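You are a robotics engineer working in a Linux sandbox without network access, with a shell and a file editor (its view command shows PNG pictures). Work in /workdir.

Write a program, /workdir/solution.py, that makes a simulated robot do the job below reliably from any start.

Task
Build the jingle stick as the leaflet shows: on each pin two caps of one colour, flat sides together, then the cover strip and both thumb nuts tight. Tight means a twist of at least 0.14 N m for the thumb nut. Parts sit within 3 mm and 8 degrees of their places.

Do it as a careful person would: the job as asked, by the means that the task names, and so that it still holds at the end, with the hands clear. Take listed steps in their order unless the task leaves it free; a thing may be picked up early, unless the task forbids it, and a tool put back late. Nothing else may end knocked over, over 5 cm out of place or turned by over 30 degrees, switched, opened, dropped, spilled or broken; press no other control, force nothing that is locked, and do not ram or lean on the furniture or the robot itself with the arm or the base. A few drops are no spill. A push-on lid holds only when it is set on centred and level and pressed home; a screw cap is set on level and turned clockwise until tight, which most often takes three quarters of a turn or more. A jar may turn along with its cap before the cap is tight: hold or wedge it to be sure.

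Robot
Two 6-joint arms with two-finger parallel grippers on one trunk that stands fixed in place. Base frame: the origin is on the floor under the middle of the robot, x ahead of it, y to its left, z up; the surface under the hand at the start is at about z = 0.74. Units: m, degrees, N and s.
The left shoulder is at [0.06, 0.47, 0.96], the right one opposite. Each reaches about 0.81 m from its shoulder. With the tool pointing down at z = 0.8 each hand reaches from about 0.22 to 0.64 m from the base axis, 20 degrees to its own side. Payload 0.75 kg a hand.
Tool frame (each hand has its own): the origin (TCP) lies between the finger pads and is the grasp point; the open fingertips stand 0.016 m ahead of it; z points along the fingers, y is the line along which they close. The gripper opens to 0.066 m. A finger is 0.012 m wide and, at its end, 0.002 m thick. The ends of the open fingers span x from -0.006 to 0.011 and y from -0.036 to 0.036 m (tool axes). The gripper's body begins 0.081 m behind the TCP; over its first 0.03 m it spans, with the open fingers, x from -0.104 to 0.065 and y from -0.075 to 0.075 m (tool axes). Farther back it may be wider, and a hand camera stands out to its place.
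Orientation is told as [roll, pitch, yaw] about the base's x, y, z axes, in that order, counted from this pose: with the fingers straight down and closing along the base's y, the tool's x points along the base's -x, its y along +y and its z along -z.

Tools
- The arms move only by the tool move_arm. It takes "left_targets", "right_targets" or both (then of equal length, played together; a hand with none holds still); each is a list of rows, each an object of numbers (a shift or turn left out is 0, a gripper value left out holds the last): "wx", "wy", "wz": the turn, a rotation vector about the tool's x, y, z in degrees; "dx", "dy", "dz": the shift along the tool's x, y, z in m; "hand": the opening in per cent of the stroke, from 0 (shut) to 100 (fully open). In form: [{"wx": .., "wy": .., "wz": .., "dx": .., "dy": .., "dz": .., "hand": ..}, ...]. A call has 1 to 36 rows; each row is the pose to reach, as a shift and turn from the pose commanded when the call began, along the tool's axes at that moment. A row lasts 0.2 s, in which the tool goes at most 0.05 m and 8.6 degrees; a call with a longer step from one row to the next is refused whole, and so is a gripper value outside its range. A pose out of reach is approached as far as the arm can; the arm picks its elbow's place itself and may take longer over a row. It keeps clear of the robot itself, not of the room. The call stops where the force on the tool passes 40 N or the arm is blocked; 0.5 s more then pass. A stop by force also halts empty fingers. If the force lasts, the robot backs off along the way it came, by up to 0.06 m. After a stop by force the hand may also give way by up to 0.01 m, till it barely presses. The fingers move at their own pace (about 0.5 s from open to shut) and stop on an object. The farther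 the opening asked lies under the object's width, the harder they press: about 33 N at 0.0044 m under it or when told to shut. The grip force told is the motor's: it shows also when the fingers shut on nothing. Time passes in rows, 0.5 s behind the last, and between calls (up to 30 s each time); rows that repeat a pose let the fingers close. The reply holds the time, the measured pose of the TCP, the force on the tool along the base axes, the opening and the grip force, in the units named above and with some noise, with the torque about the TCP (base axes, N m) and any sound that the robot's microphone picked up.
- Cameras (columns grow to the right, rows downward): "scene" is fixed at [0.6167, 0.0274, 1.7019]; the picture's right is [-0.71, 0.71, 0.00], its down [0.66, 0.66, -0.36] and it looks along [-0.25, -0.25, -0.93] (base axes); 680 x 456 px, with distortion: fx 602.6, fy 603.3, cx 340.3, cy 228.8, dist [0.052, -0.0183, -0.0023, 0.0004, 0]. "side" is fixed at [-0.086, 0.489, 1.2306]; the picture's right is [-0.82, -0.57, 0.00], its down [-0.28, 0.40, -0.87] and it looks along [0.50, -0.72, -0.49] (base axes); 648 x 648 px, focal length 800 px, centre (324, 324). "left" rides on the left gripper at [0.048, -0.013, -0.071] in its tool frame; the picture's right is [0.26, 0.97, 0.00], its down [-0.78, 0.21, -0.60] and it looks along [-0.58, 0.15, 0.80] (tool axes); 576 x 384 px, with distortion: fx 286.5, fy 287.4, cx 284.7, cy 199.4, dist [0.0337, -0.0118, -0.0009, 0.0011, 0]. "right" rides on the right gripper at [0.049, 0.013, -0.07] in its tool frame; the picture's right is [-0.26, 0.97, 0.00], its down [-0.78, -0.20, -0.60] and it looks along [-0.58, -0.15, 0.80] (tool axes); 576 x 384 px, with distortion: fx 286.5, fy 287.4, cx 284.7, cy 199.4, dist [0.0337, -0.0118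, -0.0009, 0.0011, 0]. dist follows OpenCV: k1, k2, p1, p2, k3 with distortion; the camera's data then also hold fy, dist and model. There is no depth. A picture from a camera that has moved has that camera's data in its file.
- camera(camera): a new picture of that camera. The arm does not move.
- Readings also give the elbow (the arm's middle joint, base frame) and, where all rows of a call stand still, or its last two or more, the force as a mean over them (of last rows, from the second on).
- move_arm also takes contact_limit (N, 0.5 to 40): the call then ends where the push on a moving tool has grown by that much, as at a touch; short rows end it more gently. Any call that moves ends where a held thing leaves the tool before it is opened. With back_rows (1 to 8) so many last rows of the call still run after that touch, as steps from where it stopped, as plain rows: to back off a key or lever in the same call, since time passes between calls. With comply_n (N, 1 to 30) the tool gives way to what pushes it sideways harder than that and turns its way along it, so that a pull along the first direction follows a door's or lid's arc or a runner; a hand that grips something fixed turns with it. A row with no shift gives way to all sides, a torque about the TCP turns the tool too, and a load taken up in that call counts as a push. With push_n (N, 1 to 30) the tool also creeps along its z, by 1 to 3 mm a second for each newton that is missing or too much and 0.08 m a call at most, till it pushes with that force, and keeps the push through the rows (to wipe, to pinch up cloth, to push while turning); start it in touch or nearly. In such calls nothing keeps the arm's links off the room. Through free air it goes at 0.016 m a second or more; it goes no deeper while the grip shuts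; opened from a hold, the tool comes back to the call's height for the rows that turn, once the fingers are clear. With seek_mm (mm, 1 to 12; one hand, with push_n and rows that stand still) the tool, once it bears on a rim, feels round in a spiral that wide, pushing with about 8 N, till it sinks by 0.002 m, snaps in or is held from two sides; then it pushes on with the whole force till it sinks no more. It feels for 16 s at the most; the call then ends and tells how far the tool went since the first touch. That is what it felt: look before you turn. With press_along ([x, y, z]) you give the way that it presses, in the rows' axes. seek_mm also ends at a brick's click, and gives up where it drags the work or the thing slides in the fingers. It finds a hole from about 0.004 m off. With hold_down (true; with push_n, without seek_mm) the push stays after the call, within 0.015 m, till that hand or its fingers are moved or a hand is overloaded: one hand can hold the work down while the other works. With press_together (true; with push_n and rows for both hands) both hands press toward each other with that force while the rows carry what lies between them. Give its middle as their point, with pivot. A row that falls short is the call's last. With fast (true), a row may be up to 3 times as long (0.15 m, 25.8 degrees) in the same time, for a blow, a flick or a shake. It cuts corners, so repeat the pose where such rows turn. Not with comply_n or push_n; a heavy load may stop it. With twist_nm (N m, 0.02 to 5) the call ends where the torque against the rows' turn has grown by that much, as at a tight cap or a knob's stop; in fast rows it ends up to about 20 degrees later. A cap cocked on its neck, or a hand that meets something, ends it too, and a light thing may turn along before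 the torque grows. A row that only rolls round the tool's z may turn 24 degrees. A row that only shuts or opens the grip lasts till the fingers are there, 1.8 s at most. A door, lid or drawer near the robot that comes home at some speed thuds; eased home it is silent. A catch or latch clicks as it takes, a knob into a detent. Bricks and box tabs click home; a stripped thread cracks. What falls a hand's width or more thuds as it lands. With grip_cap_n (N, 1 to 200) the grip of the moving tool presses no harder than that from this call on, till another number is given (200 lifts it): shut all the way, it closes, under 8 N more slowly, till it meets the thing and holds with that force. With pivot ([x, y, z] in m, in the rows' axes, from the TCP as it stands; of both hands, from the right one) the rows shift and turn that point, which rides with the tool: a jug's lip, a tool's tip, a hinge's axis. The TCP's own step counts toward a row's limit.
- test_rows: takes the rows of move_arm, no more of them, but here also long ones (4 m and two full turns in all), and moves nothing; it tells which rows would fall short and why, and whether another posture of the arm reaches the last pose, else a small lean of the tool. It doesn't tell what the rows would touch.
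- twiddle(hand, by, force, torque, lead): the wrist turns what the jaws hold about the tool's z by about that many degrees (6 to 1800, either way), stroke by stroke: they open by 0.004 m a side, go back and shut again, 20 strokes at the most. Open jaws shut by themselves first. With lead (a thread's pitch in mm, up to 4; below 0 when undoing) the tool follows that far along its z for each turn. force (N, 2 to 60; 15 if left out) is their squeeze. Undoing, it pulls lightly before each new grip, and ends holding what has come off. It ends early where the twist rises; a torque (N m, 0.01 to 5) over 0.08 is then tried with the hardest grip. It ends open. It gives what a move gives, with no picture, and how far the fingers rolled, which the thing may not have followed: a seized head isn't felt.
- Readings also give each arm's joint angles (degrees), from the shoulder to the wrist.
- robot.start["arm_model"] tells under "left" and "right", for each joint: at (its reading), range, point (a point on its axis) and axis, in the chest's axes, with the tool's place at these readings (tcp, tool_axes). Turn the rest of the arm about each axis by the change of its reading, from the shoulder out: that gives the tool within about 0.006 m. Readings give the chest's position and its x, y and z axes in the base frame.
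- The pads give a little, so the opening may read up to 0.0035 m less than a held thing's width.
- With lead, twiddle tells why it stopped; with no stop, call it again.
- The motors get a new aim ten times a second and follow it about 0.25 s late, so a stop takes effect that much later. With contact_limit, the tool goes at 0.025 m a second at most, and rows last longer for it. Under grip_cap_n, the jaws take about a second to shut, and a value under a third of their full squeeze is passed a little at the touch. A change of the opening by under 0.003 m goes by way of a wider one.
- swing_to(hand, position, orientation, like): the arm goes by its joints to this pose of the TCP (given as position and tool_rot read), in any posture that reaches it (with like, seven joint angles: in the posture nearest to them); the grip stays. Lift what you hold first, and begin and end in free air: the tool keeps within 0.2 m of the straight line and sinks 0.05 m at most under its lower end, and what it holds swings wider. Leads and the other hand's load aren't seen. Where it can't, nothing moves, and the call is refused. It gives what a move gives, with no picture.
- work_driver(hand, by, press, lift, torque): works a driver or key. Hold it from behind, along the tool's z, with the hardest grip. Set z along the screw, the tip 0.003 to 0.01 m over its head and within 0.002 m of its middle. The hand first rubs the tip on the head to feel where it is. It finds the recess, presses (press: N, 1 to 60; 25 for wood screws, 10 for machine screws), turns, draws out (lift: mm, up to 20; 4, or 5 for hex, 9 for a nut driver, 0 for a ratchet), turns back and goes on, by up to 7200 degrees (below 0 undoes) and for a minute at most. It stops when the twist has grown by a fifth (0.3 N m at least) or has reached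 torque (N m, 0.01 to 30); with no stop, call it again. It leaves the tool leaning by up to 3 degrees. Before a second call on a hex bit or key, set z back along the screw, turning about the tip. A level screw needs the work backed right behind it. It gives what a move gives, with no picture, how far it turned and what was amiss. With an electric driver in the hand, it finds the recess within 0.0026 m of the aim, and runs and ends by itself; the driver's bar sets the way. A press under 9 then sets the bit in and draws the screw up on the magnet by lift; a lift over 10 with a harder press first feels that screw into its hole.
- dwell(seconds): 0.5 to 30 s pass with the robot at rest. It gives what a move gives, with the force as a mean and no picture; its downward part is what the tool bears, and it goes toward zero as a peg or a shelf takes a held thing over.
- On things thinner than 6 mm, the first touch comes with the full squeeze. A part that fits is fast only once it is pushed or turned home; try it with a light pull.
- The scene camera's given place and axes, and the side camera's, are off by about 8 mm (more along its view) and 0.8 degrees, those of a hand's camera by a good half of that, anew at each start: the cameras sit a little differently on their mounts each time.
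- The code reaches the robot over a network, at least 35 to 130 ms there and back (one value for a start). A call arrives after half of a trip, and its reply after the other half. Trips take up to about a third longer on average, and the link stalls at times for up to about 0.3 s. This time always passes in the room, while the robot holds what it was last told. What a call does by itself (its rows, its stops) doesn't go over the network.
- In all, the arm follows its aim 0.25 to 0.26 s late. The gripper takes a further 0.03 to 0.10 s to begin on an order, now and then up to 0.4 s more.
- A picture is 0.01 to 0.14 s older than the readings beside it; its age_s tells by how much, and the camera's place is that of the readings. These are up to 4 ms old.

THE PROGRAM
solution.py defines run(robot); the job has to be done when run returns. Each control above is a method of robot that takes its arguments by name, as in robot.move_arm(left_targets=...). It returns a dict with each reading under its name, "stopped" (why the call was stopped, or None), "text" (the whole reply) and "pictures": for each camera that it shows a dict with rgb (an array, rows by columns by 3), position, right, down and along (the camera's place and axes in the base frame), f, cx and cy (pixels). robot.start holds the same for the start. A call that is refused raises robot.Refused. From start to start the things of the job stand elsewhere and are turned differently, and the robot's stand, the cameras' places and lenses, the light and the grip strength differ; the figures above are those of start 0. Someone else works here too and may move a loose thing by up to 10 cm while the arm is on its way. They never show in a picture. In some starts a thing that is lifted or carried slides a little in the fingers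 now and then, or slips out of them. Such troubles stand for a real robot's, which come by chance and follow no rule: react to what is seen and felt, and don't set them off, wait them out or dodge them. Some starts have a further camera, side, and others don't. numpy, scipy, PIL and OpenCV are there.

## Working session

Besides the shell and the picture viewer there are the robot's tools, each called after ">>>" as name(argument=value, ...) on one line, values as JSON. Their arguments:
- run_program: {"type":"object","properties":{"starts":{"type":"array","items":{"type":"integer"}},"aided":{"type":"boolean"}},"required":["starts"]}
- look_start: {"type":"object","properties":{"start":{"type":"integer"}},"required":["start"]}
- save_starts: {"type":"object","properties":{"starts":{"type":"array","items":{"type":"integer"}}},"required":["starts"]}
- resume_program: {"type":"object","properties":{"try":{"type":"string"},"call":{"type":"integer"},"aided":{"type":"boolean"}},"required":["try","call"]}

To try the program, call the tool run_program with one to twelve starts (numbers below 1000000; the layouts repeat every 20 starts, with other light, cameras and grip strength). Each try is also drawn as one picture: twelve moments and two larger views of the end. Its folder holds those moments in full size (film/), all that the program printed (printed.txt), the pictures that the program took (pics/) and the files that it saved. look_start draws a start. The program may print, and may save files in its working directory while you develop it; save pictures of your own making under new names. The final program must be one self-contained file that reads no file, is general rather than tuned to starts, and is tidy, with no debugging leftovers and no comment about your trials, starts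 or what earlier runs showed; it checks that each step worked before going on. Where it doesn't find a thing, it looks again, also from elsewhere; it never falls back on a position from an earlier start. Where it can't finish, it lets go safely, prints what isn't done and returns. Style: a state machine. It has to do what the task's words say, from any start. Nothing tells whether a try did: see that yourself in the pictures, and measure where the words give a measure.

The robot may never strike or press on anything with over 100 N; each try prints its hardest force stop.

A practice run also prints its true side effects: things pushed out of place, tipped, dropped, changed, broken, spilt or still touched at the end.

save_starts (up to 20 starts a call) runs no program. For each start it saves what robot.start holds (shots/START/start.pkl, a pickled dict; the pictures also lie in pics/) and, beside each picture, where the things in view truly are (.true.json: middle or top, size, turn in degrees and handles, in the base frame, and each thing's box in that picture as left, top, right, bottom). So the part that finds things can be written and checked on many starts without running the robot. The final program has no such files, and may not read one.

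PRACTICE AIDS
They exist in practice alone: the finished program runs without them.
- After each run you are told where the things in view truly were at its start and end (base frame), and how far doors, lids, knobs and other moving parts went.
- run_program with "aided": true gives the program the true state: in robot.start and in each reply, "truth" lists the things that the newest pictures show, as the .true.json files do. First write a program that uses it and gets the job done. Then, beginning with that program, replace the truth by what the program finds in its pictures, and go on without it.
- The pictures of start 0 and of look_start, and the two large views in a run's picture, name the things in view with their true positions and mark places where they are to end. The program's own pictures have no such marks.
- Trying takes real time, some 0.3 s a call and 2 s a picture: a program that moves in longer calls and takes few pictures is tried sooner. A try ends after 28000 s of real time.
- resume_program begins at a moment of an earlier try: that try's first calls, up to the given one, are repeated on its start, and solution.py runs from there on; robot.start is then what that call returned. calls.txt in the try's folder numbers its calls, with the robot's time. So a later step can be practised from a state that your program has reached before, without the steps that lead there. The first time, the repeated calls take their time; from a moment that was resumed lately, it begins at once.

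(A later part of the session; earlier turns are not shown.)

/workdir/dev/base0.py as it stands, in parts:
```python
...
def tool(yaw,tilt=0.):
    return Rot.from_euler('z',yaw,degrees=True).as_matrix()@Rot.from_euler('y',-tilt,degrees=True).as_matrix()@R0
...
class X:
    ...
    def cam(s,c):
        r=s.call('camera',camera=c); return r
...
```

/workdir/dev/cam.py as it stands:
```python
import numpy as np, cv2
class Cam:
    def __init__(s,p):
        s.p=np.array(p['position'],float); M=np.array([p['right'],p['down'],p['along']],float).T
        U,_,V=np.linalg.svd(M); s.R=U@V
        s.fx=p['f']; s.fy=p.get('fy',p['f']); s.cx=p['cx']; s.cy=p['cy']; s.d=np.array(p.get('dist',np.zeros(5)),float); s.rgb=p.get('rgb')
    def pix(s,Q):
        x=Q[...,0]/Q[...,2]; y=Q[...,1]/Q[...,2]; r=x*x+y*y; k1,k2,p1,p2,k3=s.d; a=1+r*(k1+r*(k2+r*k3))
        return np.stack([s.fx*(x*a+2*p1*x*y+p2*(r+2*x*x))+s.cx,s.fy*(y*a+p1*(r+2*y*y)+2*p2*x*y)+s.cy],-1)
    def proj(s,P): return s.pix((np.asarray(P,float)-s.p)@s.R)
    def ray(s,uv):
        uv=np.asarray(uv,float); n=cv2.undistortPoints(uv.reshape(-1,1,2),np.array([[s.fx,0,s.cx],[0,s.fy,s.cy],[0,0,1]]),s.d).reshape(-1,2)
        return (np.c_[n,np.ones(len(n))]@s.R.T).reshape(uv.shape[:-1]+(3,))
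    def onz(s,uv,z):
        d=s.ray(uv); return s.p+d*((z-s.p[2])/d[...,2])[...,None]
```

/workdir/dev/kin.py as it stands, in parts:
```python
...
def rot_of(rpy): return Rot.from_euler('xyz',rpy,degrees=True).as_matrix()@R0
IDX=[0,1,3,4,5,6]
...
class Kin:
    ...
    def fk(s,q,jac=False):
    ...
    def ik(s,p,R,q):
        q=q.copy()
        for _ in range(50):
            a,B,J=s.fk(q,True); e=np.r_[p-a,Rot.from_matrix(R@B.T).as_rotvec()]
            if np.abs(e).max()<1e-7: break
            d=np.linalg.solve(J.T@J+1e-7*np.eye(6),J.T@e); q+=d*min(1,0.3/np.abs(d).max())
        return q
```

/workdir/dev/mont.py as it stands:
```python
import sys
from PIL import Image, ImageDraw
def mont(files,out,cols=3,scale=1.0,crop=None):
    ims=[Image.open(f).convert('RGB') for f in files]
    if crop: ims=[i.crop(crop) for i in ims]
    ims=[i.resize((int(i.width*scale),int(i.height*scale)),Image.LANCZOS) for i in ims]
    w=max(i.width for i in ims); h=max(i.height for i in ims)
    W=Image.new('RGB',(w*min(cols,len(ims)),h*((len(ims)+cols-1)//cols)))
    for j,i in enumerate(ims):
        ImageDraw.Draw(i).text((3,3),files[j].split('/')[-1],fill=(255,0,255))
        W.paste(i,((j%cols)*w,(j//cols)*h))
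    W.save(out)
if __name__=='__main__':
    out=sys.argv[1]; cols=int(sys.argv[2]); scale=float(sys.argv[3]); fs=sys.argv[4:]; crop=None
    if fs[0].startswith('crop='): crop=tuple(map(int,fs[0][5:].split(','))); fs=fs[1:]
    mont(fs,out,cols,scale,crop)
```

View /workdir/v/a.png

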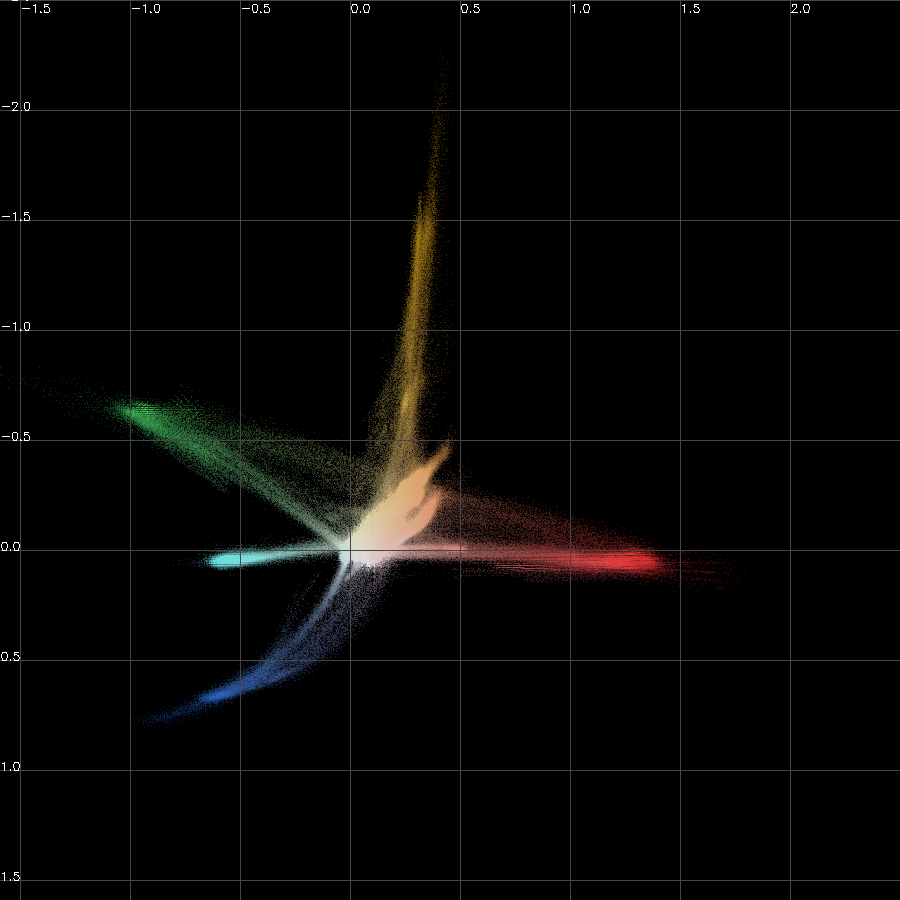

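```bash
cd /workdir; cat > dev/feat.py <<'EOF'
import sys,pickle,json; sys.path.insert(0,'dev')
from cam import *
from scipy import ndimage as ni
def chroma(rgb):
    rgb=cv2.GaussianBlur(rgb.astype(np.float32),(0,0),0.7)
    L=np.log(rgb+8); u,v,l=L[...,0]-L[...,1],L[...,2]-L[...,1],L.mean(-1)
    m=(np.abs(u+0.04)<0.1)&(np.abs(v+0.06)<0.13)&(l>np.log(65))&(l<np.log(180))
    return u-np.median(u[m]),v-np.median(v[m]),l
def feats(rgb):
    u,v,l=chroma(rgb); out=[]
    M={'red':(u>0.55)&(v>-0.25),'green':(u<-0.25)&(v<-0.15),'blue':(v>0.2)&(u<-0.1),'yellow':(v<-0.62)&(u>0)}
    for c,m in M.items():
        m=ni.binary_opening(m&(l>np.log(22)))
        cs,H=cv2.findContours(m.astype(np.uint8),cv2.RETR_CCOMP,cv2.CHAIN_APPROX_NONE)
        for i,ct in enumerate(cs):
            A=cv2.contourArea(ct)
            if len(ct)<8: continue
            mo=cv2.moments(ct)
            if H[0,i,3]>=0 and A>12:
                (x,y),(a,b),t=cv2.fitEllipse(ct)
                if abs(A/(np.pi*a*b/4)-1)<0.1: out.append((c,'hole',np.array([mo['m10'],mo['m01']])/mo['m00'],max(a,b)))
            elif H[0,i,3]<0 and A>60:
                hull=cv2.convexHull(ct); d=np.array([cv2.pointPolygonTest(hull,(float(p[0]),float(p[1])),True) for p in ct[:,0]])
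                pts=ct[d<0.8]
                if len(pts)<12 or len(pts)<0.45*len(ct): continue
                (x,y),(a,b),t=cv2.fitEllipse(pts)
                if abs(cv2.contourArea(hull)/(np.pi*a*b/4)-1)<0.06 and 12<x<564 and 12<y<372: out.append((c,'disc',np.array([x,y]),max(a,b)))
    sm=cv2.GaussianBlur(l,(0,0),0.8); cl=cv2.morphologyEx(sm,cv2.MORPH_CLOSE,cv2.getStructuringElement(cv2.MORPH_ELLIPSE,(25,25)))
    lab,n=ni.label((cl-sm>0.55)&(cl>np.log(55)))
    for i,sl in enumerate(ni.find_objects(lab)):
        m=lab==i+1
        if 12<m.sum()<400:
            ring=ni.binary_dilation(m,iterations=5)&~ni.binary_dilation(m,iterations=3)
            if np.percentile(u[ring],10)>0.12 and np.percentile(v[ring],10)>-0.45 and np.percentile(u[ring],90)<0.6:
                y,x=ni.center_of_mass(m); out.append(('dark','hole',np.array([x,y]),2*np.sqrt(m.sum()/np.pi)))
    return out
EOF
cat > dev/an5.py <<'EOF'
import sys; sys.path.insert(0,'dev')
from feat import *
from kin import *
from scipy.optimize import least_squares
np.set_printoptions(precision=2,suppress=True,linewidth=200)
D={}
for s in [18,17,4]:
    L=pickle.load(open(f'runs/003_start{s}/log.pkl','rb')); st=pickle.load(open(f'shots/{s}/start.pkl','rb'))
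    T=json.load(open(f'shots/{s}/pics/000_scene.true.json'))['things']
    for c in ('left','right','side'): T+=[t for t in json.load(open(f'shots/{s}/pics/000_{c}.true.json'))['things'] if not any(t['name']==a['name'] and t.get('centre')==a.get('centre') for a in T)]
    W=[]
    for t in T:
        if 'cap' in t['name']: W.append((t['name'].split()[0],'hole',np.array(t['centre'][:2]+[0.7622 if t['tilt'] else 0.757]),0.006))
        if 'paddle' in t['name']:
            a=np.radians(t['yaw']); e=np.array([np.cos(a),np.sin(a),0])
            for i,c in enumerate(['blue','yellow','green','red']): W.append((c,'disc',np.array(t['centre'][:2]+[0.761])+e*(-0.057+(i-1.5)*0.042),0.015))
        if 'strip' in t['name']:
            a=np.radians(t['yaw']); e=np.array([np.cos(a),np.sin(a),0])
            for i in [-0.11,-0.063,-0.021,0.021,0.063,0.11]: W.append(('dark','hole',np.array(t['centre'][:2]+[0.7635])+e*i,0.006))
    views=[]; last=st
    for name,k,r,dt,cmd in L:
        if name=='move_arm': last=r
        if name!='camera' or k['camera']=='scene': continue
        h=k['camera']; cam=Cam(r['pictures'][h]); F=feats(cam.rgb)
        views.append(dict(h=h,cam=cam,F=F,read={a:b for a,b in last.items() if a.startswith(h)})); cam.rgb=None
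    D[s]=(W,views)
pickle.dump(D,open('dev/feats.pkl','wb'))
print([[len(v['F']) for v in D[s][1]] for s in D])
EOF
python3 dev/an5.py
cat > dev/an6.py <<'EOF'
import sys; sys.path.insert(0,'dev')
from feat import *
from kin import *
from scipy.optimize import least_squares
np.set_printoptions(precision=2,suppress=True,linewidth=200)
D=pickle.load(open('dev/feats.pkl','rb'))
def rv(v): return Rot.from_rotvec(v).as_matrix()
def tcp(v):
    # tool pose at the picture, from the camera's data
    return v['cam'].p,v['cam'].R
for s,(W,views) in D.items():
  st=pickle.load(open(f'shots/{s}/start.pkl','rb'))
  for h in ('right','left'):
    K=Kin(st,h); V=[v for v in views if v['h']==h]
    c0=Cam(st['pictures'][h]); Rt=rot_of(st[h+'_tool_rot']); mp=Rt.T@(c0.p-st[h+'_position']); mR=Rt.T@c0.R
    for v in V:
        R=v['cam'].R@mR.T; p=v['cam'].p-R@mp
        v['q']=K.ik(p,R,np.radians(np.array(v['read'][h+'_joint angles'])[IDX]))
        _,_,J=K.fk(v['q'],True); v['g']=J[2]   # lever of a load at the TCP
    def pose(x,v):
        p,R=K.fk(v['q']+x[:6]+x[12:18]*v['g']*1.0)
        return p+R@(mp+x[6:9])+x[18:21],R@rv(x[9:12])@mR
    def proj(x,v,P):
        p,R=pose(x,v); return v['cam'].pix((P-p)@R),((P-p)@R)[:,2]
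    P=np.array([w[2] for w in W]); x=np.zeros(21); dP=np.zeros_like(P)
    sig=np.r_[[0.04]*6,[0.004]*3,[0.01]*3,[0,0.05,0.05,0.05,0.1,0]+np.full(6,1e-6),[0.001]*3]
    for tol in (45,25,10,5,4):
        obs=[]
        for vi,v in enumerate(V):
            uv,z=proj(x,v,P+dP)
            for f in v['F']:
                d=[np.linalg.norm(uv[i]-f[2]) if (w[0],w[1])==f[:2] and z[i]>0.05 and 0.6<f[3]*z[i]/287/w[3]<1.6 else 1e9 for i,w in enumerate(W)]
                i=np.argmin(d)
                if d[i]<tol and (tol<30 or f[0]!='dark'): obs.append((vi,i,f[2]))
        vi=np.array([o[0] for o in obs]); ii=np.array([o[1] for o in obs]); U=np.array([o[2] for o in obs])
        ps=np.array([0.0004 if w[1]=='hole' and w[0]!='dark' else 0.003 for w in W])[:,None]*np.ones(3)*(1 if tol<20 else 0.01)
        def res(y):
            x=y[:21]; Q=P+y[21:].reshape(-1,3); r=np.zeros_like(U)
            for k in set(vi): r[vi==k]=proj(x,V[k],Q[ii[vi==k]])[0]-U[vi==k]
            return np.r_[r.ravel(),x/sig,(y[21:]/ps.ravel())]
        o=least_squares(res,np.r_[x,dP.ravel()],loss='soft_l1',x_scale=np.r_[sig,ps.ravel()],max_nfev=12); x=o.x[:21]; dP=o.x[21:].reshape(-1,3)
    r=o.fun[:2*len(U)].reshape(-1,2)
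    print(s,h,'n',len(U),'rms',np.sqrt((r**2).mean()),'joint',np.degrees(x[:6]),'mount',x[6:9]*1000,np.degrees(x[9:12]),'sag',np.degrees(x[12:18])*0.4,'base',x[18:21]*1000)
    print('  per view mean res',' '.join('(%.1f %.1f)'%tuple(r[vi==k].mean(0)) for k in sorted(set(vi))))
    if h=='right': print('  ',' '.join(f'{W[i][0][0]}{W[i][1][0]}{np.round(dP[i]*1000,1)}' for i in sorted(set(ii)) if W[i][1]=='disc' or W[i][0]=='dark'))
    e=np.array([np.r_[(pose(x,v)[0]-v['cam'].p)*1000,Rot.from_matrix(pose(x,v)[1]@v['cam'].R.T).as_rotvec(degrees=True)] for v in V]); print('   true-read mean',e.mean(0),'sd',e.std(0))
EOF
time python3 dev/an6.py
```

```text
[[7, 7, 6, 8, 7, 6, 6, 9, 8, 4, 8, 8, 11, 9, 12, 12, 9, 16, 8, 7, 10, 3, 8, 8, 12, 10, 5, 15, 12, 10, 15, 18, 9, 15, 13, 5, 12, 13, 12, 10, 10, 7, 13, 15, 11, 7, 12, 8, 5, 12, 14, 9, 6, 20, 13], [6, 6, 6, 5, 6, 3, 4, 4, 5, 5, 7, 6, 9, 7, 8, 6, 4, 21, 13, 14, 13, 8, 10, 9, 4, 10, 7, 13, 11, 15, 12, 7, 10, 15, 10, 17, 14, 12, 13, 11, 18, 12, 15, 5, 11, 12, 13, 5, 7, 15, 12, 10, 7, 13, 10], [4, 8, 8, 11, 7, 8, 6, 6, 7, 13, 10, 11, 7, 9, 6, 6, 4, 15, 14, 11, 14, 11, 5, 10, 5, 15, 12, 4, 14, 11, 10, 6, 10, 13, 16, 11, 18, 11, 8, 17, 15, 16, 11, 13, 8, 16, 13, 16, 15, 9, 15, 6, 12, 9, 19]]
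18 right n 115 rms 0.3399571237103441 joint [ 0.65  0.63 -0.16 -2.48  2.07  3.1 ] mount [-6.91 -2.   -0.32] [ 0.19 -0.25  0.13] sag [ 0.    0.27 -0.25  0.11  0.11  0.  ] base [7.42 2.17 0.08]
  per view mean res (-0.8 0.5) (-0.3 0.2) (0.5 0.1) (-0.1 -0.8) (0.4 -0.1) (-0.3 0.4) (0.0 0.1) (-0.3 -0.0) (-0.2 -0.0) (-0.2 0.1) (0.0 -0.2) (0.6 -0.0) (-0.0 -0.2) (0.6 -0.3) (0.3 -0.2) (0.1 -0.1) (0.2 -0.2) (0.1 -0.3) (0.1 0.1) (0.2 0.3) (0.0 0.2) (0.3 0.1) (-0.2 0.0) (-0.2 0.1) (-0.3 -0.0) (0.1 0.1) (0.2 -0.0) (0.1 -0.0) (0.1 0.2) (-0.6 -0.1) (-0.0 0.2) (0.3 -0.3) (0.2 0.1) (0.6 -0.1)
   bd[0.  2.9 1.5] yd[-0.1  0.9  1.3] gd[ 0.  -0.8  0.9] rd[ 0.1 -3.   0.8] dh[ 0.1 -1.5 -0.3] dh[0.2 2.4 0.9] dh[ 0.1 -0.9 -0.2] dh[ 0.1 -3.  -0.2] dh[-0.2  1.9 -0. ]
   true-read mean [10.1  -0.18 -2.34 -3.51 -0.17 -1.66] sd [1.56 3.33 1.79 0.41 0.58 0.34]
18 left n 56 rms 0.2128745683283789 joint [-0.12 -0.02 -0.11  0.66 -0.16 -2.79] mount [-2.92 -0.03 -0.53] [ 0.1  -0.17  0.12] sag [ 0.   -0.12  0.22 -0.13 -0.3  -0.  ] base [-0.88 -0.05 -0.05]
  per view mean res (-0.1 0.0) (0.0 -0.0) (0.4 -0.0) (-0.2 0.2) (0.0 0.3) (0.0 -0.2) (0.1 -0.1) (-0.2 -0.0) (-0.0 -0.2) (0.2 -0.2) (0.1 0.1) (-0.0 -0.1)
   true-read mean [ 2.21 -0.84  0.64 -0.9   0.27 -2.56] sd [0.61 1.78 0.79 0.3  0.45 0.07]
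17 right n 159 rms 0.47371268463138205 joint [-0.94  0.39 -0.48  2.72  1.16 -2.17] mount [-1.2   1.1   0.08] [-0.17 -0.1  -0.12] sag [-0.    0.11 -0.15 -0.78 -0.08 -0.  ] base [ 2.7  -1.58 -0.33]
  per view mean res (-0.1 0.3) (-0.4 -1.3) (-0.0 -0.1) (-0.1 -3.7) (0.3 0.1) (-0.1 0.1) (-0.3 0.6) (0.5 0.2) (-0.2 -0.5) (0.1 -0.1) (0.2 -0.1) (0.0 -0.1) (-0.3 -0.8) (0.1 0.5) (0.0 0.1) (0.3 -0.1) (0.8 -0.9) (-0.1 -0.1) (0.1 0.6) (-0.3 0.2) (-0.1 -0.2) (-0.2 -0.2) (-0.8 -0.1) (0.1 0.6) (0.3 0.7) (0.1 0.5) (-0.0 0.2) (0.4 0.0) (0.1 0.2) (-0.0 -0.0) (-0.1 -0.5) (0.4 -0.7) (-0.1 0.3) (-0.1 0.2) (0.1 -0.2)
   bd[-0.6  3.4  0.4] yd[-0.5  1.3  0.3] gd[-0.6 -0.8  0.6] rd[-0.6 -3.   0.4] dh[-0.5 -1.7 -0.3] dh[-0.7  3.2 -0.2] dh[-0.7  1.4 -0.4] dh[-0.9 -0.5 -0.7] dh[-0.8 -2.5 -0.8] dh[-0.9  2.4 -1.1]
   true-read mean [ 4.13 -2.63  1.44  1.59  2.35  0.41] sd [0.95 0.87 1.13 0.51 0.43 0.36]
17 left n 50 rms 0.28965387278983423 joint [-0.76  0.17  0.05  0.76  1.15 -1.7 ] mount [-1.89 -3.48 -0.4 ] [-0.12 -0.25  0.14] sag [ 0.   -0.13  0.35  0.06 -0.16 -0.  ] base [ 0.92 -0.    0.07]
  per view mean res (-0.3 -0.1) (-0.2 -0.1) (0.1 -0.0) (0.0 0.0) (0.3 0.5) (-0.1 -0.7) (0.2 0.1) (0.2 -0.1) (0.1 0.0) (-0.5 0.3) (-0.2 -0.0) (-0.4 0.1)
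   true-read mean [ 4.64  1.97 -0.47  0.51  1.12 -0.94] sd [1.82 0.98 0.49 0.25 0.16 0.13]
4 right n 196 rms 0.3982905990914681 joint [ 0.36  0.58 -0.72 -1.24  1.02 -0.13] mount [ 1.58 -3.9   1.7 ] [-0.26  0.09  0.05] sag [ 0.    0.25 -0.27 -0.33 -0.34  0.  ] base [ 0.9   0.47 -0.31]
  per view mean res (-0.0 -0.2) (0.1 -0.2) (-0.2 -0.2) (-0.3 0.3) (0.1 -0.2) (1.1 0.2) (-0.1 -0.3) (-0.1 0.1) (0.5 0.2) (-0.4 -0.1) (0.2 -0.2) (-0.2 0.1) (0.2 0.4) (-0.6 0.0) (0.1 -0.2) (-0.1 -0.1) (-0.1 -0.2) (-0.7 0.2) (-0.1 0.5) (0.2 -0.1) (0.0 -0.1) (-0.3 0.2) (-0.1 -0.2) (0.2 -0.0) (0.1 -0.4) (0.1 0.1) (-0.0 0.3) (0.0 -0.1) (-0.1 -0.1) (-0.1 0.1) (-0.3 -0.3) (-0.1 0.0) (0.1 0.5) (0.0 0.2) (-0.3 0.1) (-0.0 0.0) (0.5 0.1) (0.1 0.1) (-0.2 -0.2) (-0.0 0.0) (0.7 -0.4) (0.0 -0.1) (-0.2 -0.0)
   bd[1.  2.9 0.8] yd[0.5 0.8 1. ] gd[-0.1 -1.3  1.1] rd[-0.7 -3.2  1.3] dh[-0.1 -1.9 -0.8] dh[-0.2  2.5 -0. ] dh[ 0.1  0.9 -0.6] dh[-0.2 -0.9 -0.8] dh[-0.3 -2.8 -0.7] dh[-0.2  2.1 -0.7]
   true-read mean [ 0.43 -3.77 -1.44 -1.14  0.18  0.9 ] sd [2.66 0.73 0.87 0.14 0.33 0.12]
4 left n 59 rms 0.3762570752831247 joint [ 0.51  0.31  0.25 -1.53 -1.44  0.46] mount [ 2.34 -1.31 -2.75] [-0.48 -0.02 -0.01] sag [ 0.    0.26 -0.25 -0.69 -0.49  0.  ] base [-0.2  -0.47 -0.08]
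  per view mean res (-0.3 0.5) (0.1 0.2) (0.4 -0.2) (0.1 -0.0) (-0.3 0.4) (0.1 0.0) (-0.0 -0.1) (-0.1 -0.2) (-0.1 -0.1) (0.2 -0.1) (-0.2 -0.1) (0.5 -0.4)
   true-read mean [-2.36 -2.54 -0.7   0.33 -1.96 -0.16] sd [0.84 1.93 0.46 0.29 0.23 0.24]
real	0m51.324s
user	1m6.213s
sys	0m0.068s
```

```bash
cd /workdir
python3 - <<'EOF'
import cv2,numpy as np
P='runs/002_start1/pics/'
ims=[]
for f in ['011','015','018','020']:
    a=cv2.imread(P+f+'_right.png').astype(np.float32)/255
    a=(a**0.55*255).astype(np.uint8)[110:384,100:500]
    a=cv2.resize(a,None,fx=2.2,fy=2.2,interpolation=cv2.INTER_CUBIC); ims.append(a)
cv2.imwrite('v/a.png',np.vstack([np.hstack(ims[:2]),np.hstack(ims[2:])]))
EOF
```

```text
(no output)
```

View /workdir/v/a.png

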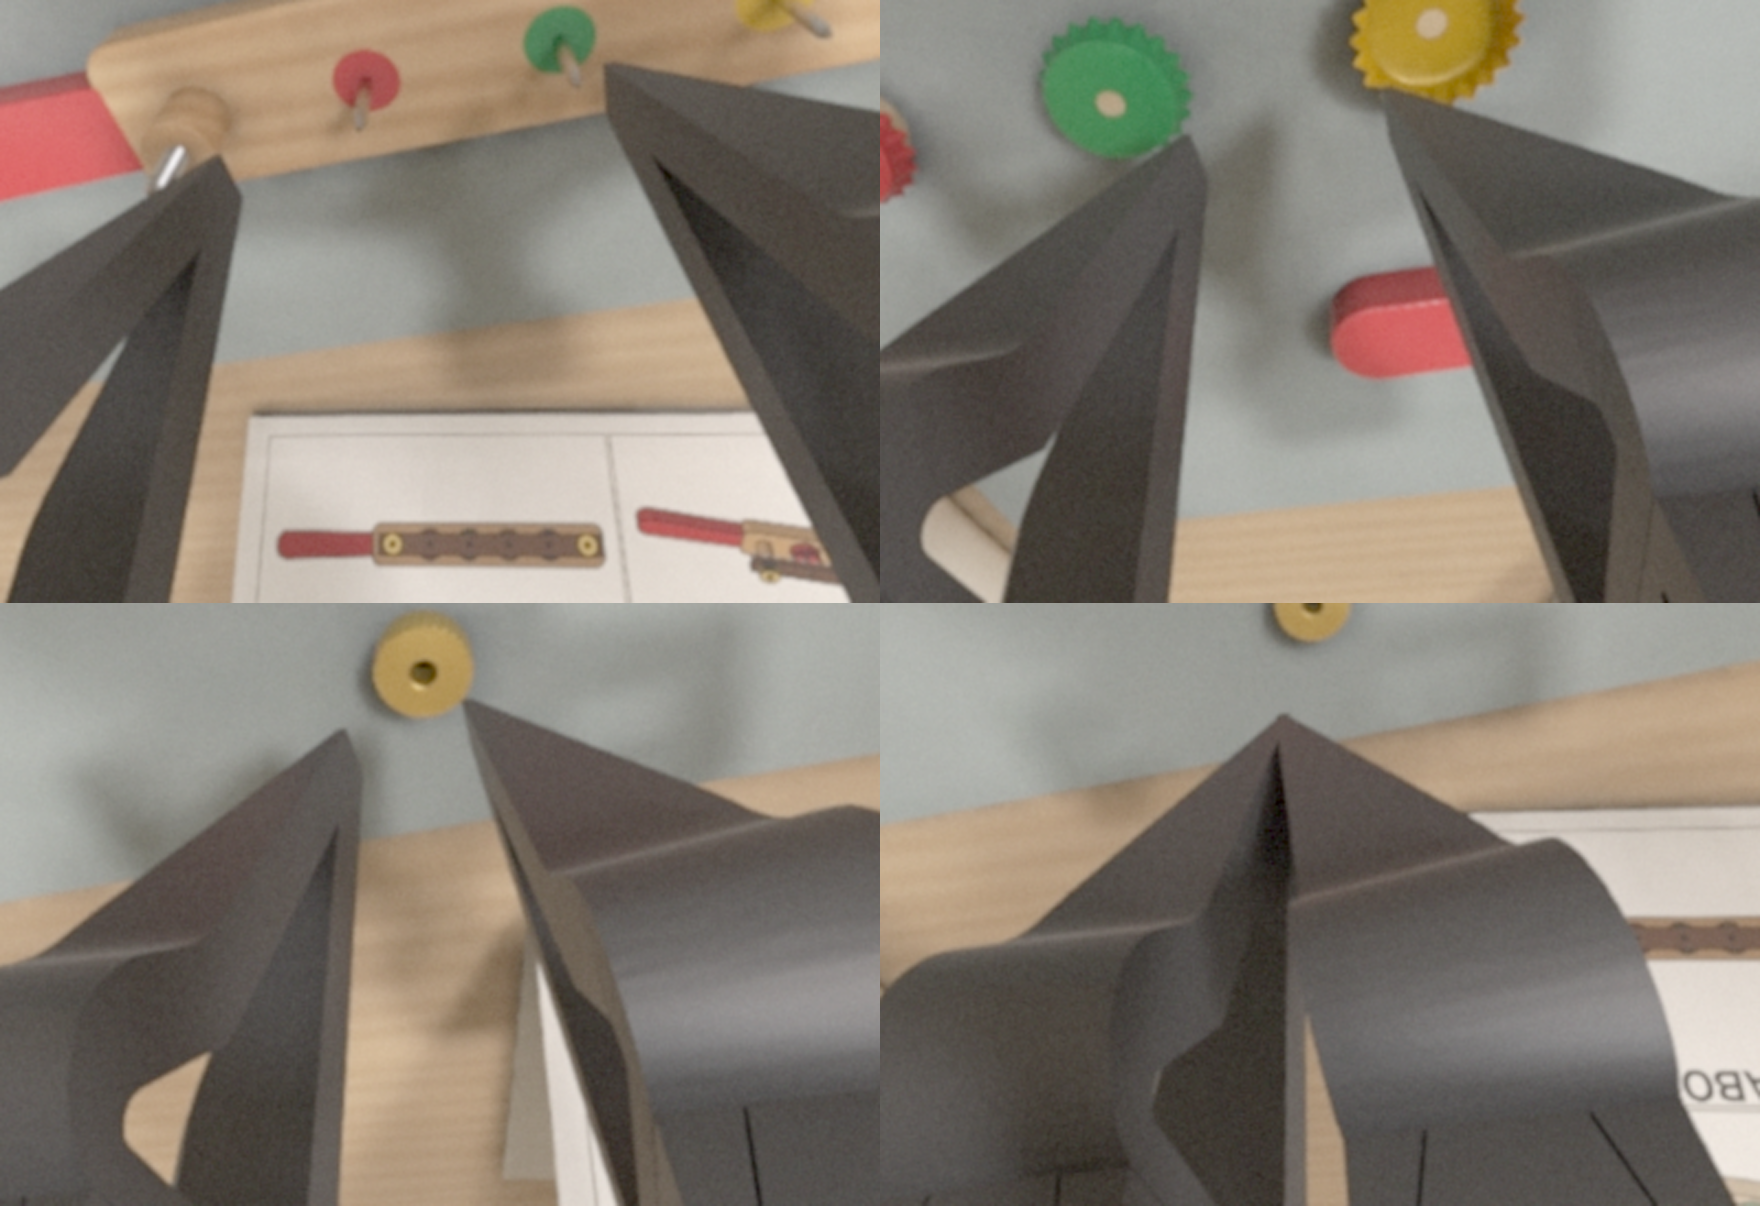

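```bash
cd /workdir; mkdir -p src; cat > src/10_base.py <<'EOF'
import cv2
import numpy as np
from scipy import ndimage
from scipy.spatial.transform import Rotation

MM = 0.001
UP = np.array([0.0, 0.0, 1.0])
HAND_DOWN = np.diag([-1.0, 1.0, -1.0])
SIDES = ("left", "right")


# ----------------------------------------------------------------------------------------------------------------------
# Geometry and least squares
# ----------------------------------------------------------------------------------------------------------------------

def unit(v):
    v = np.asarray(v, float)
    return v / np.maximum(np.linalg.norm(v, axis=-1, keepdims=True), 1e-12)


def length(v):
    return float(np.linalg.norm(v))


def turn(vector):
    """The rotation matrix of a rotation vector (radians)."""
    return cv2.Rodrigues(np.asarray(vector, float))[0]


def turn_of(matrix):
    return Rotation.from_matrix(matrix).as_rotvec()


def yawed(angle):
    return turn([0.0, 0.0, angle])


def heading(angle):
    return np.array([np.cos(angle), np.sin(angle), 0.0])


def wrapped(angle):
    return (angle + np.pi) % (2 * np.pi) - np.pi


def angle_between(a, b):
    return float(np.arccos(np.clip(unit(a) @ unit(b), -1, 1)))


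def nearest_rotation(matrix):
    u, _, vt = np.linalg.svd(matrix)
    return u @ vt


def frame_along(axis):
    """A rotation whose z axis is the given one."""
    z = unit(axis)
    x = unit(np.cross([0.0, 1.0, 0.0] if abs(z[1]) < 0.9 else [1.0, 0.0, 0.0], z))
    return np.column_stack([x, np.cross(z, x), z])


def tool_attitude(yaw, tilt=0.0):
    """Tool axes with the fingers down, leaning by tilt so that their tips point along the heading yaw."""
    return yawed(yaw) @ turn([0.0, -tilt, 0.0]) @ HAND_DOWN


class Pose:
    """A place and the axes of a thing."""

    def __init__(self, p, R=None):
        self.p = np.array(p, float)
        self.R = np.eye(3) if R is None else np.array(R, float)

    def __matmul__(self, other):
        return Pose(self.p + self.R @ other.p, self.R @ other.R)

    def inverse(self):
        return Pose(-self.R.T @ self.p, self.R.T)

    def at(self, local):
        return np.asarray(local, float) @ self.R.T + self.p

    def local(self, points):
        return (np.asarray(points, float) - self.p) @ self.R

    def shifted(self, shift):
        return Pose(self.p + shift, self.R)

    def nudged(self, step):
        """The pose after a shift step[:3] and a turn step[3:], both along the outer frame's axes."""
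        return Pose(self.p + step[:3], turn(step[3:]) @ self.R)

    def toward(self, other, share):
        return Pose(self.p + share * (other.p - self.p), self.R @ turn(share * turn_of(self.R.T @ other.R)))

    @property
    def yaw(self):
        return float(np.arctan2(self.R[1, 0], self.R[0, 0]))

    @property
    def lean(self):
        """How far the z axis is from the vertical, whichever way up."""
        return float(np.arccos(min(1.0, abs(self.R[2, 2]))))


def solve(residuals, start, sigma, rounds=4, centre=None, outlier=2.0):
    """Robust least squares with a Gaussian prior; residuals are in units of their noise. Gives x and its covariance."""
    x = np.array(start, float)
    sigma = np.asarray(sigma, float)
    centre = np.zeros_like(x) if centre is None else centre
    free = np.flatnonzero(sigma > 0)
    covariance = np.zeros((len(x), len(x)))
    for _ in range(rounds):
        r = residuals(x)
        jacobian = np.empty((len(r), len(free)))
        for column, k in enumerate(free):
            probe = x.copy()
            probe[k] += 1e-6
            jacobian[:, column] = (residuals(probe) - r) * 1e6 * sigma[k]
        weighted = jacobian / (1 + (r / outlier) ** 2)[:, None]
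        inverse = np.linalg.inv(weighted.T @ jacobian + np.eye(len(free)))
        x[free] -= sigma[free] * (inverse @ (weighted.T @ r + (x - centre)[free] / sigma[free]))
        covariance[np.ix_(free, free)] = inverse * np.outer(sigma[free], sigma[free])
    return x, covariance


# ----------------------------------------------------------------------------------------------------------------------
# Kinematics
# ----------------------------------------------------------------------------------------------------------------------

class Chain:
    """One arm's joints, as the readings describe them."""

    def __init__(self, start, side):
        model = start["arm_model"][side]
        chest = Pose(start["chest position"], nearest_rotation(np.array(start["chest axes"], float).T))
        self.used = [i for i, axis in enumerate(model["axis"]) if length(axis) > 0.5]
        self.zero = np.radians(model["at"])[self.used]
        self.limits = np.radians(model["range"])[self.used]
        self.points = chest.at(np.array(model["point"])[self.used])
        self.axes = unit(np.array(model["axis"])[self.used] @ chest.R.T)
        self.tool = chest @ Pose(model["tcp"], nearest_rotation(np.array(model["tool_axes"], float).T))
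        self.shoulder = self.points[1]
        self.cross = np.array([np.cross(np.eye(3), axis) for axis in self.axes])

    def many(self, q):
        """Tool places, tool axes and Jacobians for an array of joint angles."""
        R = np.tile(np.eye(3), (len(q), 1, 1))
        t = np.zeros((len(q), 3))
        axes, points = [], []
        for i, K in enumerate(self.cross):
            axes.append(R @ self.axes[i])
            points.append(R @ self.points[i] + t)
            a = (q[:, i] - self.zero[i])[:, None, None]
            R = R @ (np.eye(3) + np.sin(a) * K + (1 - np.cos(a)) * (K @ K))
            t = points[-1] - R @ self.points[i]
        p = R @ self.tool.p + t
        axes, points = np.stack(axes, 1), np.stack(points, 1)
        jacobian = np.concatenate([np.cross(axes, p[:, None] - points), axes], 2).transpose(0, 2, 1)
        return p, R @ self.tool.R, jacobian

    def pose(self, q):
        p, R, _ = self.many(q[None])
        return Pose(p[0], R[0])

    def joints(self, pose, near, model=None):
        """The joint angles next to near that give the pose, and whether it is reached."""
        q = near.copy()
        for _ in range(40):
            p, R, jacobian = (model or self.many)(q[None])
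            error = np.r_[pose.p - p[0], 0.3 * turn_of(pose.R @ R[0].T)]
            if length(error) < 2e-6:
                break
            J = jacobian[0] * np.array([1, 1, 1, 0.3, 0.3, 0.3])[:, None]
            step = np.linalg.solve(J.T @ J + (1e-7 + 0.02 * error @ error) * np.eye(6), J.T @ error)
            q += step * min(1.0, 0.5 / np.abs(step).max())
        return q, length(error) < 1e-4


def read_pose(reading, side):
    R = Rotation.from_euler("xyz", reading[side + "_tool_rot"], degrees=True).as_matrix() @ HAND_DOWN
    return Pose(reading[side + "_position"], R)


class Lens:
    """A camera's projection, with distortion."""

    def __init__(self, picture):
        self.f = np.array([picture["f"], picture.get("fy", picture["f"])], float)
        self.c = np.array([picture["cx"], picture["cy"]], float)
        self.dist = np.array(picture.get("dist", np.zeros(5)), float)

    def pixels(self, points):
        xy = np.clip(points[..., :2] / np.maximum(points[..., 2:], 1e-3), -1.7, 1.7)
        x, y = xy[..., 0], xy[..., 1]
        k1, k2, p1, p2, k3 = self.dist
        r = x * x + y * y
        gain = 1 + r * (k1 + r * (k2 + r * k3))
        bent = [x * gain + 2 * p1 * x * y + p2 * (r + 2 * x * x), y * gain + p1 * (r + 2 * y * y) + 2 * p2 * x * y]
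        return np.stack(bent, -1) * self.f + self.c

    def rays(self, uv):
        uv = np.asarray(uv, float)
        K = np.array([[self.f[0], 0, self.c[0]], [0, self.f[1], self.c[1]], [0, 0, 1]])
        xy = cv2.undistortPoints(uv.reshape(-1, 1, 2), K, self.dist).reshape(uv.shape)
        return np.concatenate([xy, np.ones(uv.shape[:-1] + (1,))], -1)


def camera_pose(picture):
    axes = np.array([picture["right"], picture["down"], picture["along"]], float).T
    return Pose(picture["position"], nearest_rotation(axes))


def sample(image, uv):
    """The image's values at an array (rows by columns by 2) of pixel places."""
    uv = uv.astype(np.float32)
    return cv2.remap(image, uv[..., 0], uv[..., 1], cv2.INTER_LINEAR, borderMode=cv2.BORDER_REPLICATE)


EOF
cat > dev/fing.py <<'EOF'
import sys,pickle; sys.path.insert(0,'dev')
exec(open('src/10_base.py').read())
np.set_printoptions(precision=2,suppress=True,linewidth=200)
# geometry g (mm): xf, xb, ytip, A: xa, ya, dxa, dya ; C: dxc, dyc
def model(g,w):
    xf,xb,yt,xa,ya,dxa,dya,dxc,dyc=g; P=[];T=[];I=[]
    for s in (1,-1):
        for d in np.linspace(3,26,12):
            P.append([xa+dxa*d,s*(w/2+ya+dya*d),16-d]); T.append([dxa,s*dya,-1]); I.append([xa+dxa*d-4,s*(w/2+yt),16-d])
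        for x in np.linspace(-3.5,3.5,6):
            P.append([x+(xf+xb)/2,s*(w/2+yt),16]); T.append([1,0,0]); I.append([x,s*(w/2+yt+3),12])
        for d in np.linspace(3,55,16):
            P.append([xb+dxc*d,s*(w/2+yt+dyc*d),16-d]); T.append([dxc,s*dyc,-1]); I.append([xb+dxc*d+2,s*(w/2+yt+dyc*d+4),16-d])
    return np.array(P)*MM,unit(T),np.array(I)*MM
groups=[]
for s in range(20):
    st=pickle.load(open(f'shots/{s}/start.pkl','rb'))
    for h in SIDES:
        m=read_pose(st,h).inverse()@camera_pose(st['pictures'][h])
        groups.append(dict(name=(s,h),m=m,lens=Lens(st['pictures'][h]),pics=[(st['pictures'][h]['rgb'],st[h+'_grip_width']*1000)]))
for run,s in (('002_start1',1),('003_start18',18),('003_start17',17),('003_start4',4)):
    L=pickle.load(open(f'runs/{run}/log.pkl','rb')); w={}
    for name,k,r,dt,cmd in L:
        if name=='move_arm': w={h:r[h+'_grip_width']*1000 for h in SIDES}
        if name=='camera' and k['camera'] in SIDES:
            h=k['camera']; G=groups[2*s+SIDES.index(h)]['pics']
            if (s==1 and w[h]>5 and (w[h]<60 or len(G)<4)) or (s!=1 and len(G)<3): G.append((r['pictures'][h]['rgb'],w[h]))
for G in groups: G['pics']=[(cv2.GaussianBlur(np.sqrt(p.astype(np.float32).mean(-1)),(0,0),0.6),cv2.GaussianBlur(p.astype(np.float32).mean(-1),(0,0),0.6),w) for p,w in G['pics']]; G['x']=np.zeros(6)
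g=np.array([6,-6,0,6,2,0.2,0.4,-0.2,0.03])
def proj(G,x,P): return G['lens'].pixels(G['m'].nudged(x).local(P))
def normals(G,w):
    P,T,I=model(g,w); uv=proj(G,G['x'],P); t=unit(proj(G,G['x'],P+T*1e-4)-uv); n=np.c_[t[:,1],-t[:,0]]
    n*=np.sign(((uv-proj(G,G['x'],I))*n).sum(1))[:,None]; return uv,n
sig=np.array([3*MM]*3+[0.005]*3)
for it,reach in enumerate([24,14,8,5,3,3,3]):
    for G in groups:
        G['obs']=[]
        for a,b,w in G['pics']:
            uv,n=normals(G,w); t=np.arange(-reach,reach+.1,.5); pr=sample(b,uv[:,None]+n[:,None]*t[:,None]); d=pr[:,2:]-pr[:,:-2]
            ins=sample(b,uv[:,None]+n[:,None]*(t[1:-1,None]-2.5)); d=d*(ins<60)
            k=np.clip(d.argmax(1),1,d.shape[1]-2); i=np.arange(len(k)); o=t[k+1]+.25*(d[i,k-1]-d[i,k+1])/(d[i,k-1]-2*d[i,k]+d[i,k+1]-1e-6)
            ok=(d[i,k]>8)&(uv[:,1]<378)&(uv[:,0]>4)&(uv[:,0]<572)&(np.abs(o)<reach)
            G['obs'].append((w,ok,uv+n*o[:,None],n))
    sc=max(0.3,reach/8)
    def rg(G,g,x): return np.concatenate([((proj(G,x,model(g,w)[0])-e)*n).sum(1)[ok] for w,ok,e,n in G['obs']])/sc
    # joint Gauss-Newton with elimination of the mounts
    for rep in range(3):
        H=np.diag(1/np.array([.01,1,1,2,2,.2,.2,.2,.1])**2); b=np.zeros(9); keep=[]
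        for G in groups:
            r=rg(G,g,G['x']); Jg=np.array([(rg(G,g+1e-4*e,G['x'])-r)/1e-4 for e in np.eye(9)]).T; Jx=np.array([(rg(G,g,G['x']+1e-6*e)-r)/1e-6 for e in np.eye(6)]).T
            W=(1/(1+(r/2)**2))[:,None]; A=np.linalg.inv((Jx*W).T@Jx+np.diag(1/sig**2)); B=(Jx*W).T@Jg; c=(Jx*W).T@r+G['x']/sig**2
            H+=(Jg*W).T@Jg-B.T@A@B; b+=(Jg*W).T@r-B.T@A@c; keep.append((A,B,c))
        dg=-np.linalg.solve(H,b); g=g+dg
        for G,(A,B,c) in zip(groups,keep): G['x']=G['x']-A@(c+B@dg)
    print(reach,g,np.median(np.abs(np.concatenate([rg(G,g,G['x']) for G in groups])))*sc)
print(np.round(g,3))
X=np.array([G['x'] for G in groups])*[1000,1000,1000,57.3,57.3,57.3]; print(X.mean(0),X.std(0))
for s in (18,17,4): print(s,'right',X[2*s+1],'left',X[2*s])
print(groups[0]['m'].p,groups[1]['m'].p)
EOF
time python3 dev/fing.py
```

```text
24 [ 6.   -2.42  0.1   7.48  3.39  0.21  0.4  -0.35  0.09] 0.34604952436035696
14 [ 6.   -1.68 -0.1   7.86  2.74  0.21  0.42 -0.36  0.1 ] 0.1404599220521968
8 [ 6.   -1.78 -0.03  7.92  2.48  0.21  0.42 -0.36  0.1 ] 0.10963951433463881
5 [ 6.   -1.8  -0.02  7.9   2.5   0.21  0.42 -0.36  0.1 ] 0.0923951202501885
3 [ 6.   -1.79 -0.    7.96  2.35  0.21  0.42 -0.36  0.1 ] 0.08591441657621382
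3 [ 6.   -1.73 -0.01  8.04  2.29  0.21  0.42 -0.36  0.1 ] 0.08805374068402239
3 [ 6.   -1.71 -0.    8.07  2.27  0.21  0.42 -0.36  0.1 ] 0.08766147425906078
[ 6.   -1.71 -0.    8.07  2.27  0.21  0.42 -0.36  0.1 ]
[ 0.04 -0.32 -0.94 -0.09 -0.01 -0.03] [4.31 2.85 5.09 0.27 0.29 0.3 ]
18 right [-6.3  -4.5   1.91 -0.4  -0.42 -1.01] left [-3.26 -0.13 -0.67 -0.02 -0.21 -0.21]
17 right [-1.91  1.26  0.49 -0.19 -0.33  0.29] left [-2.3  -2.76  0.48 -0.2  -0.26  0.18]
4 right [ 0.96 -4.1   1.17 -0.24  0.1   0.29] left [ 1.32 -1.27 -3.84 -0.59 -0.1   0.07]
[ 0.05 -0.01 -0.07] [ 0.05  0.01 -0.07]
real	0m6.783s
user	0m6.417s
sys	0m0.377s
```

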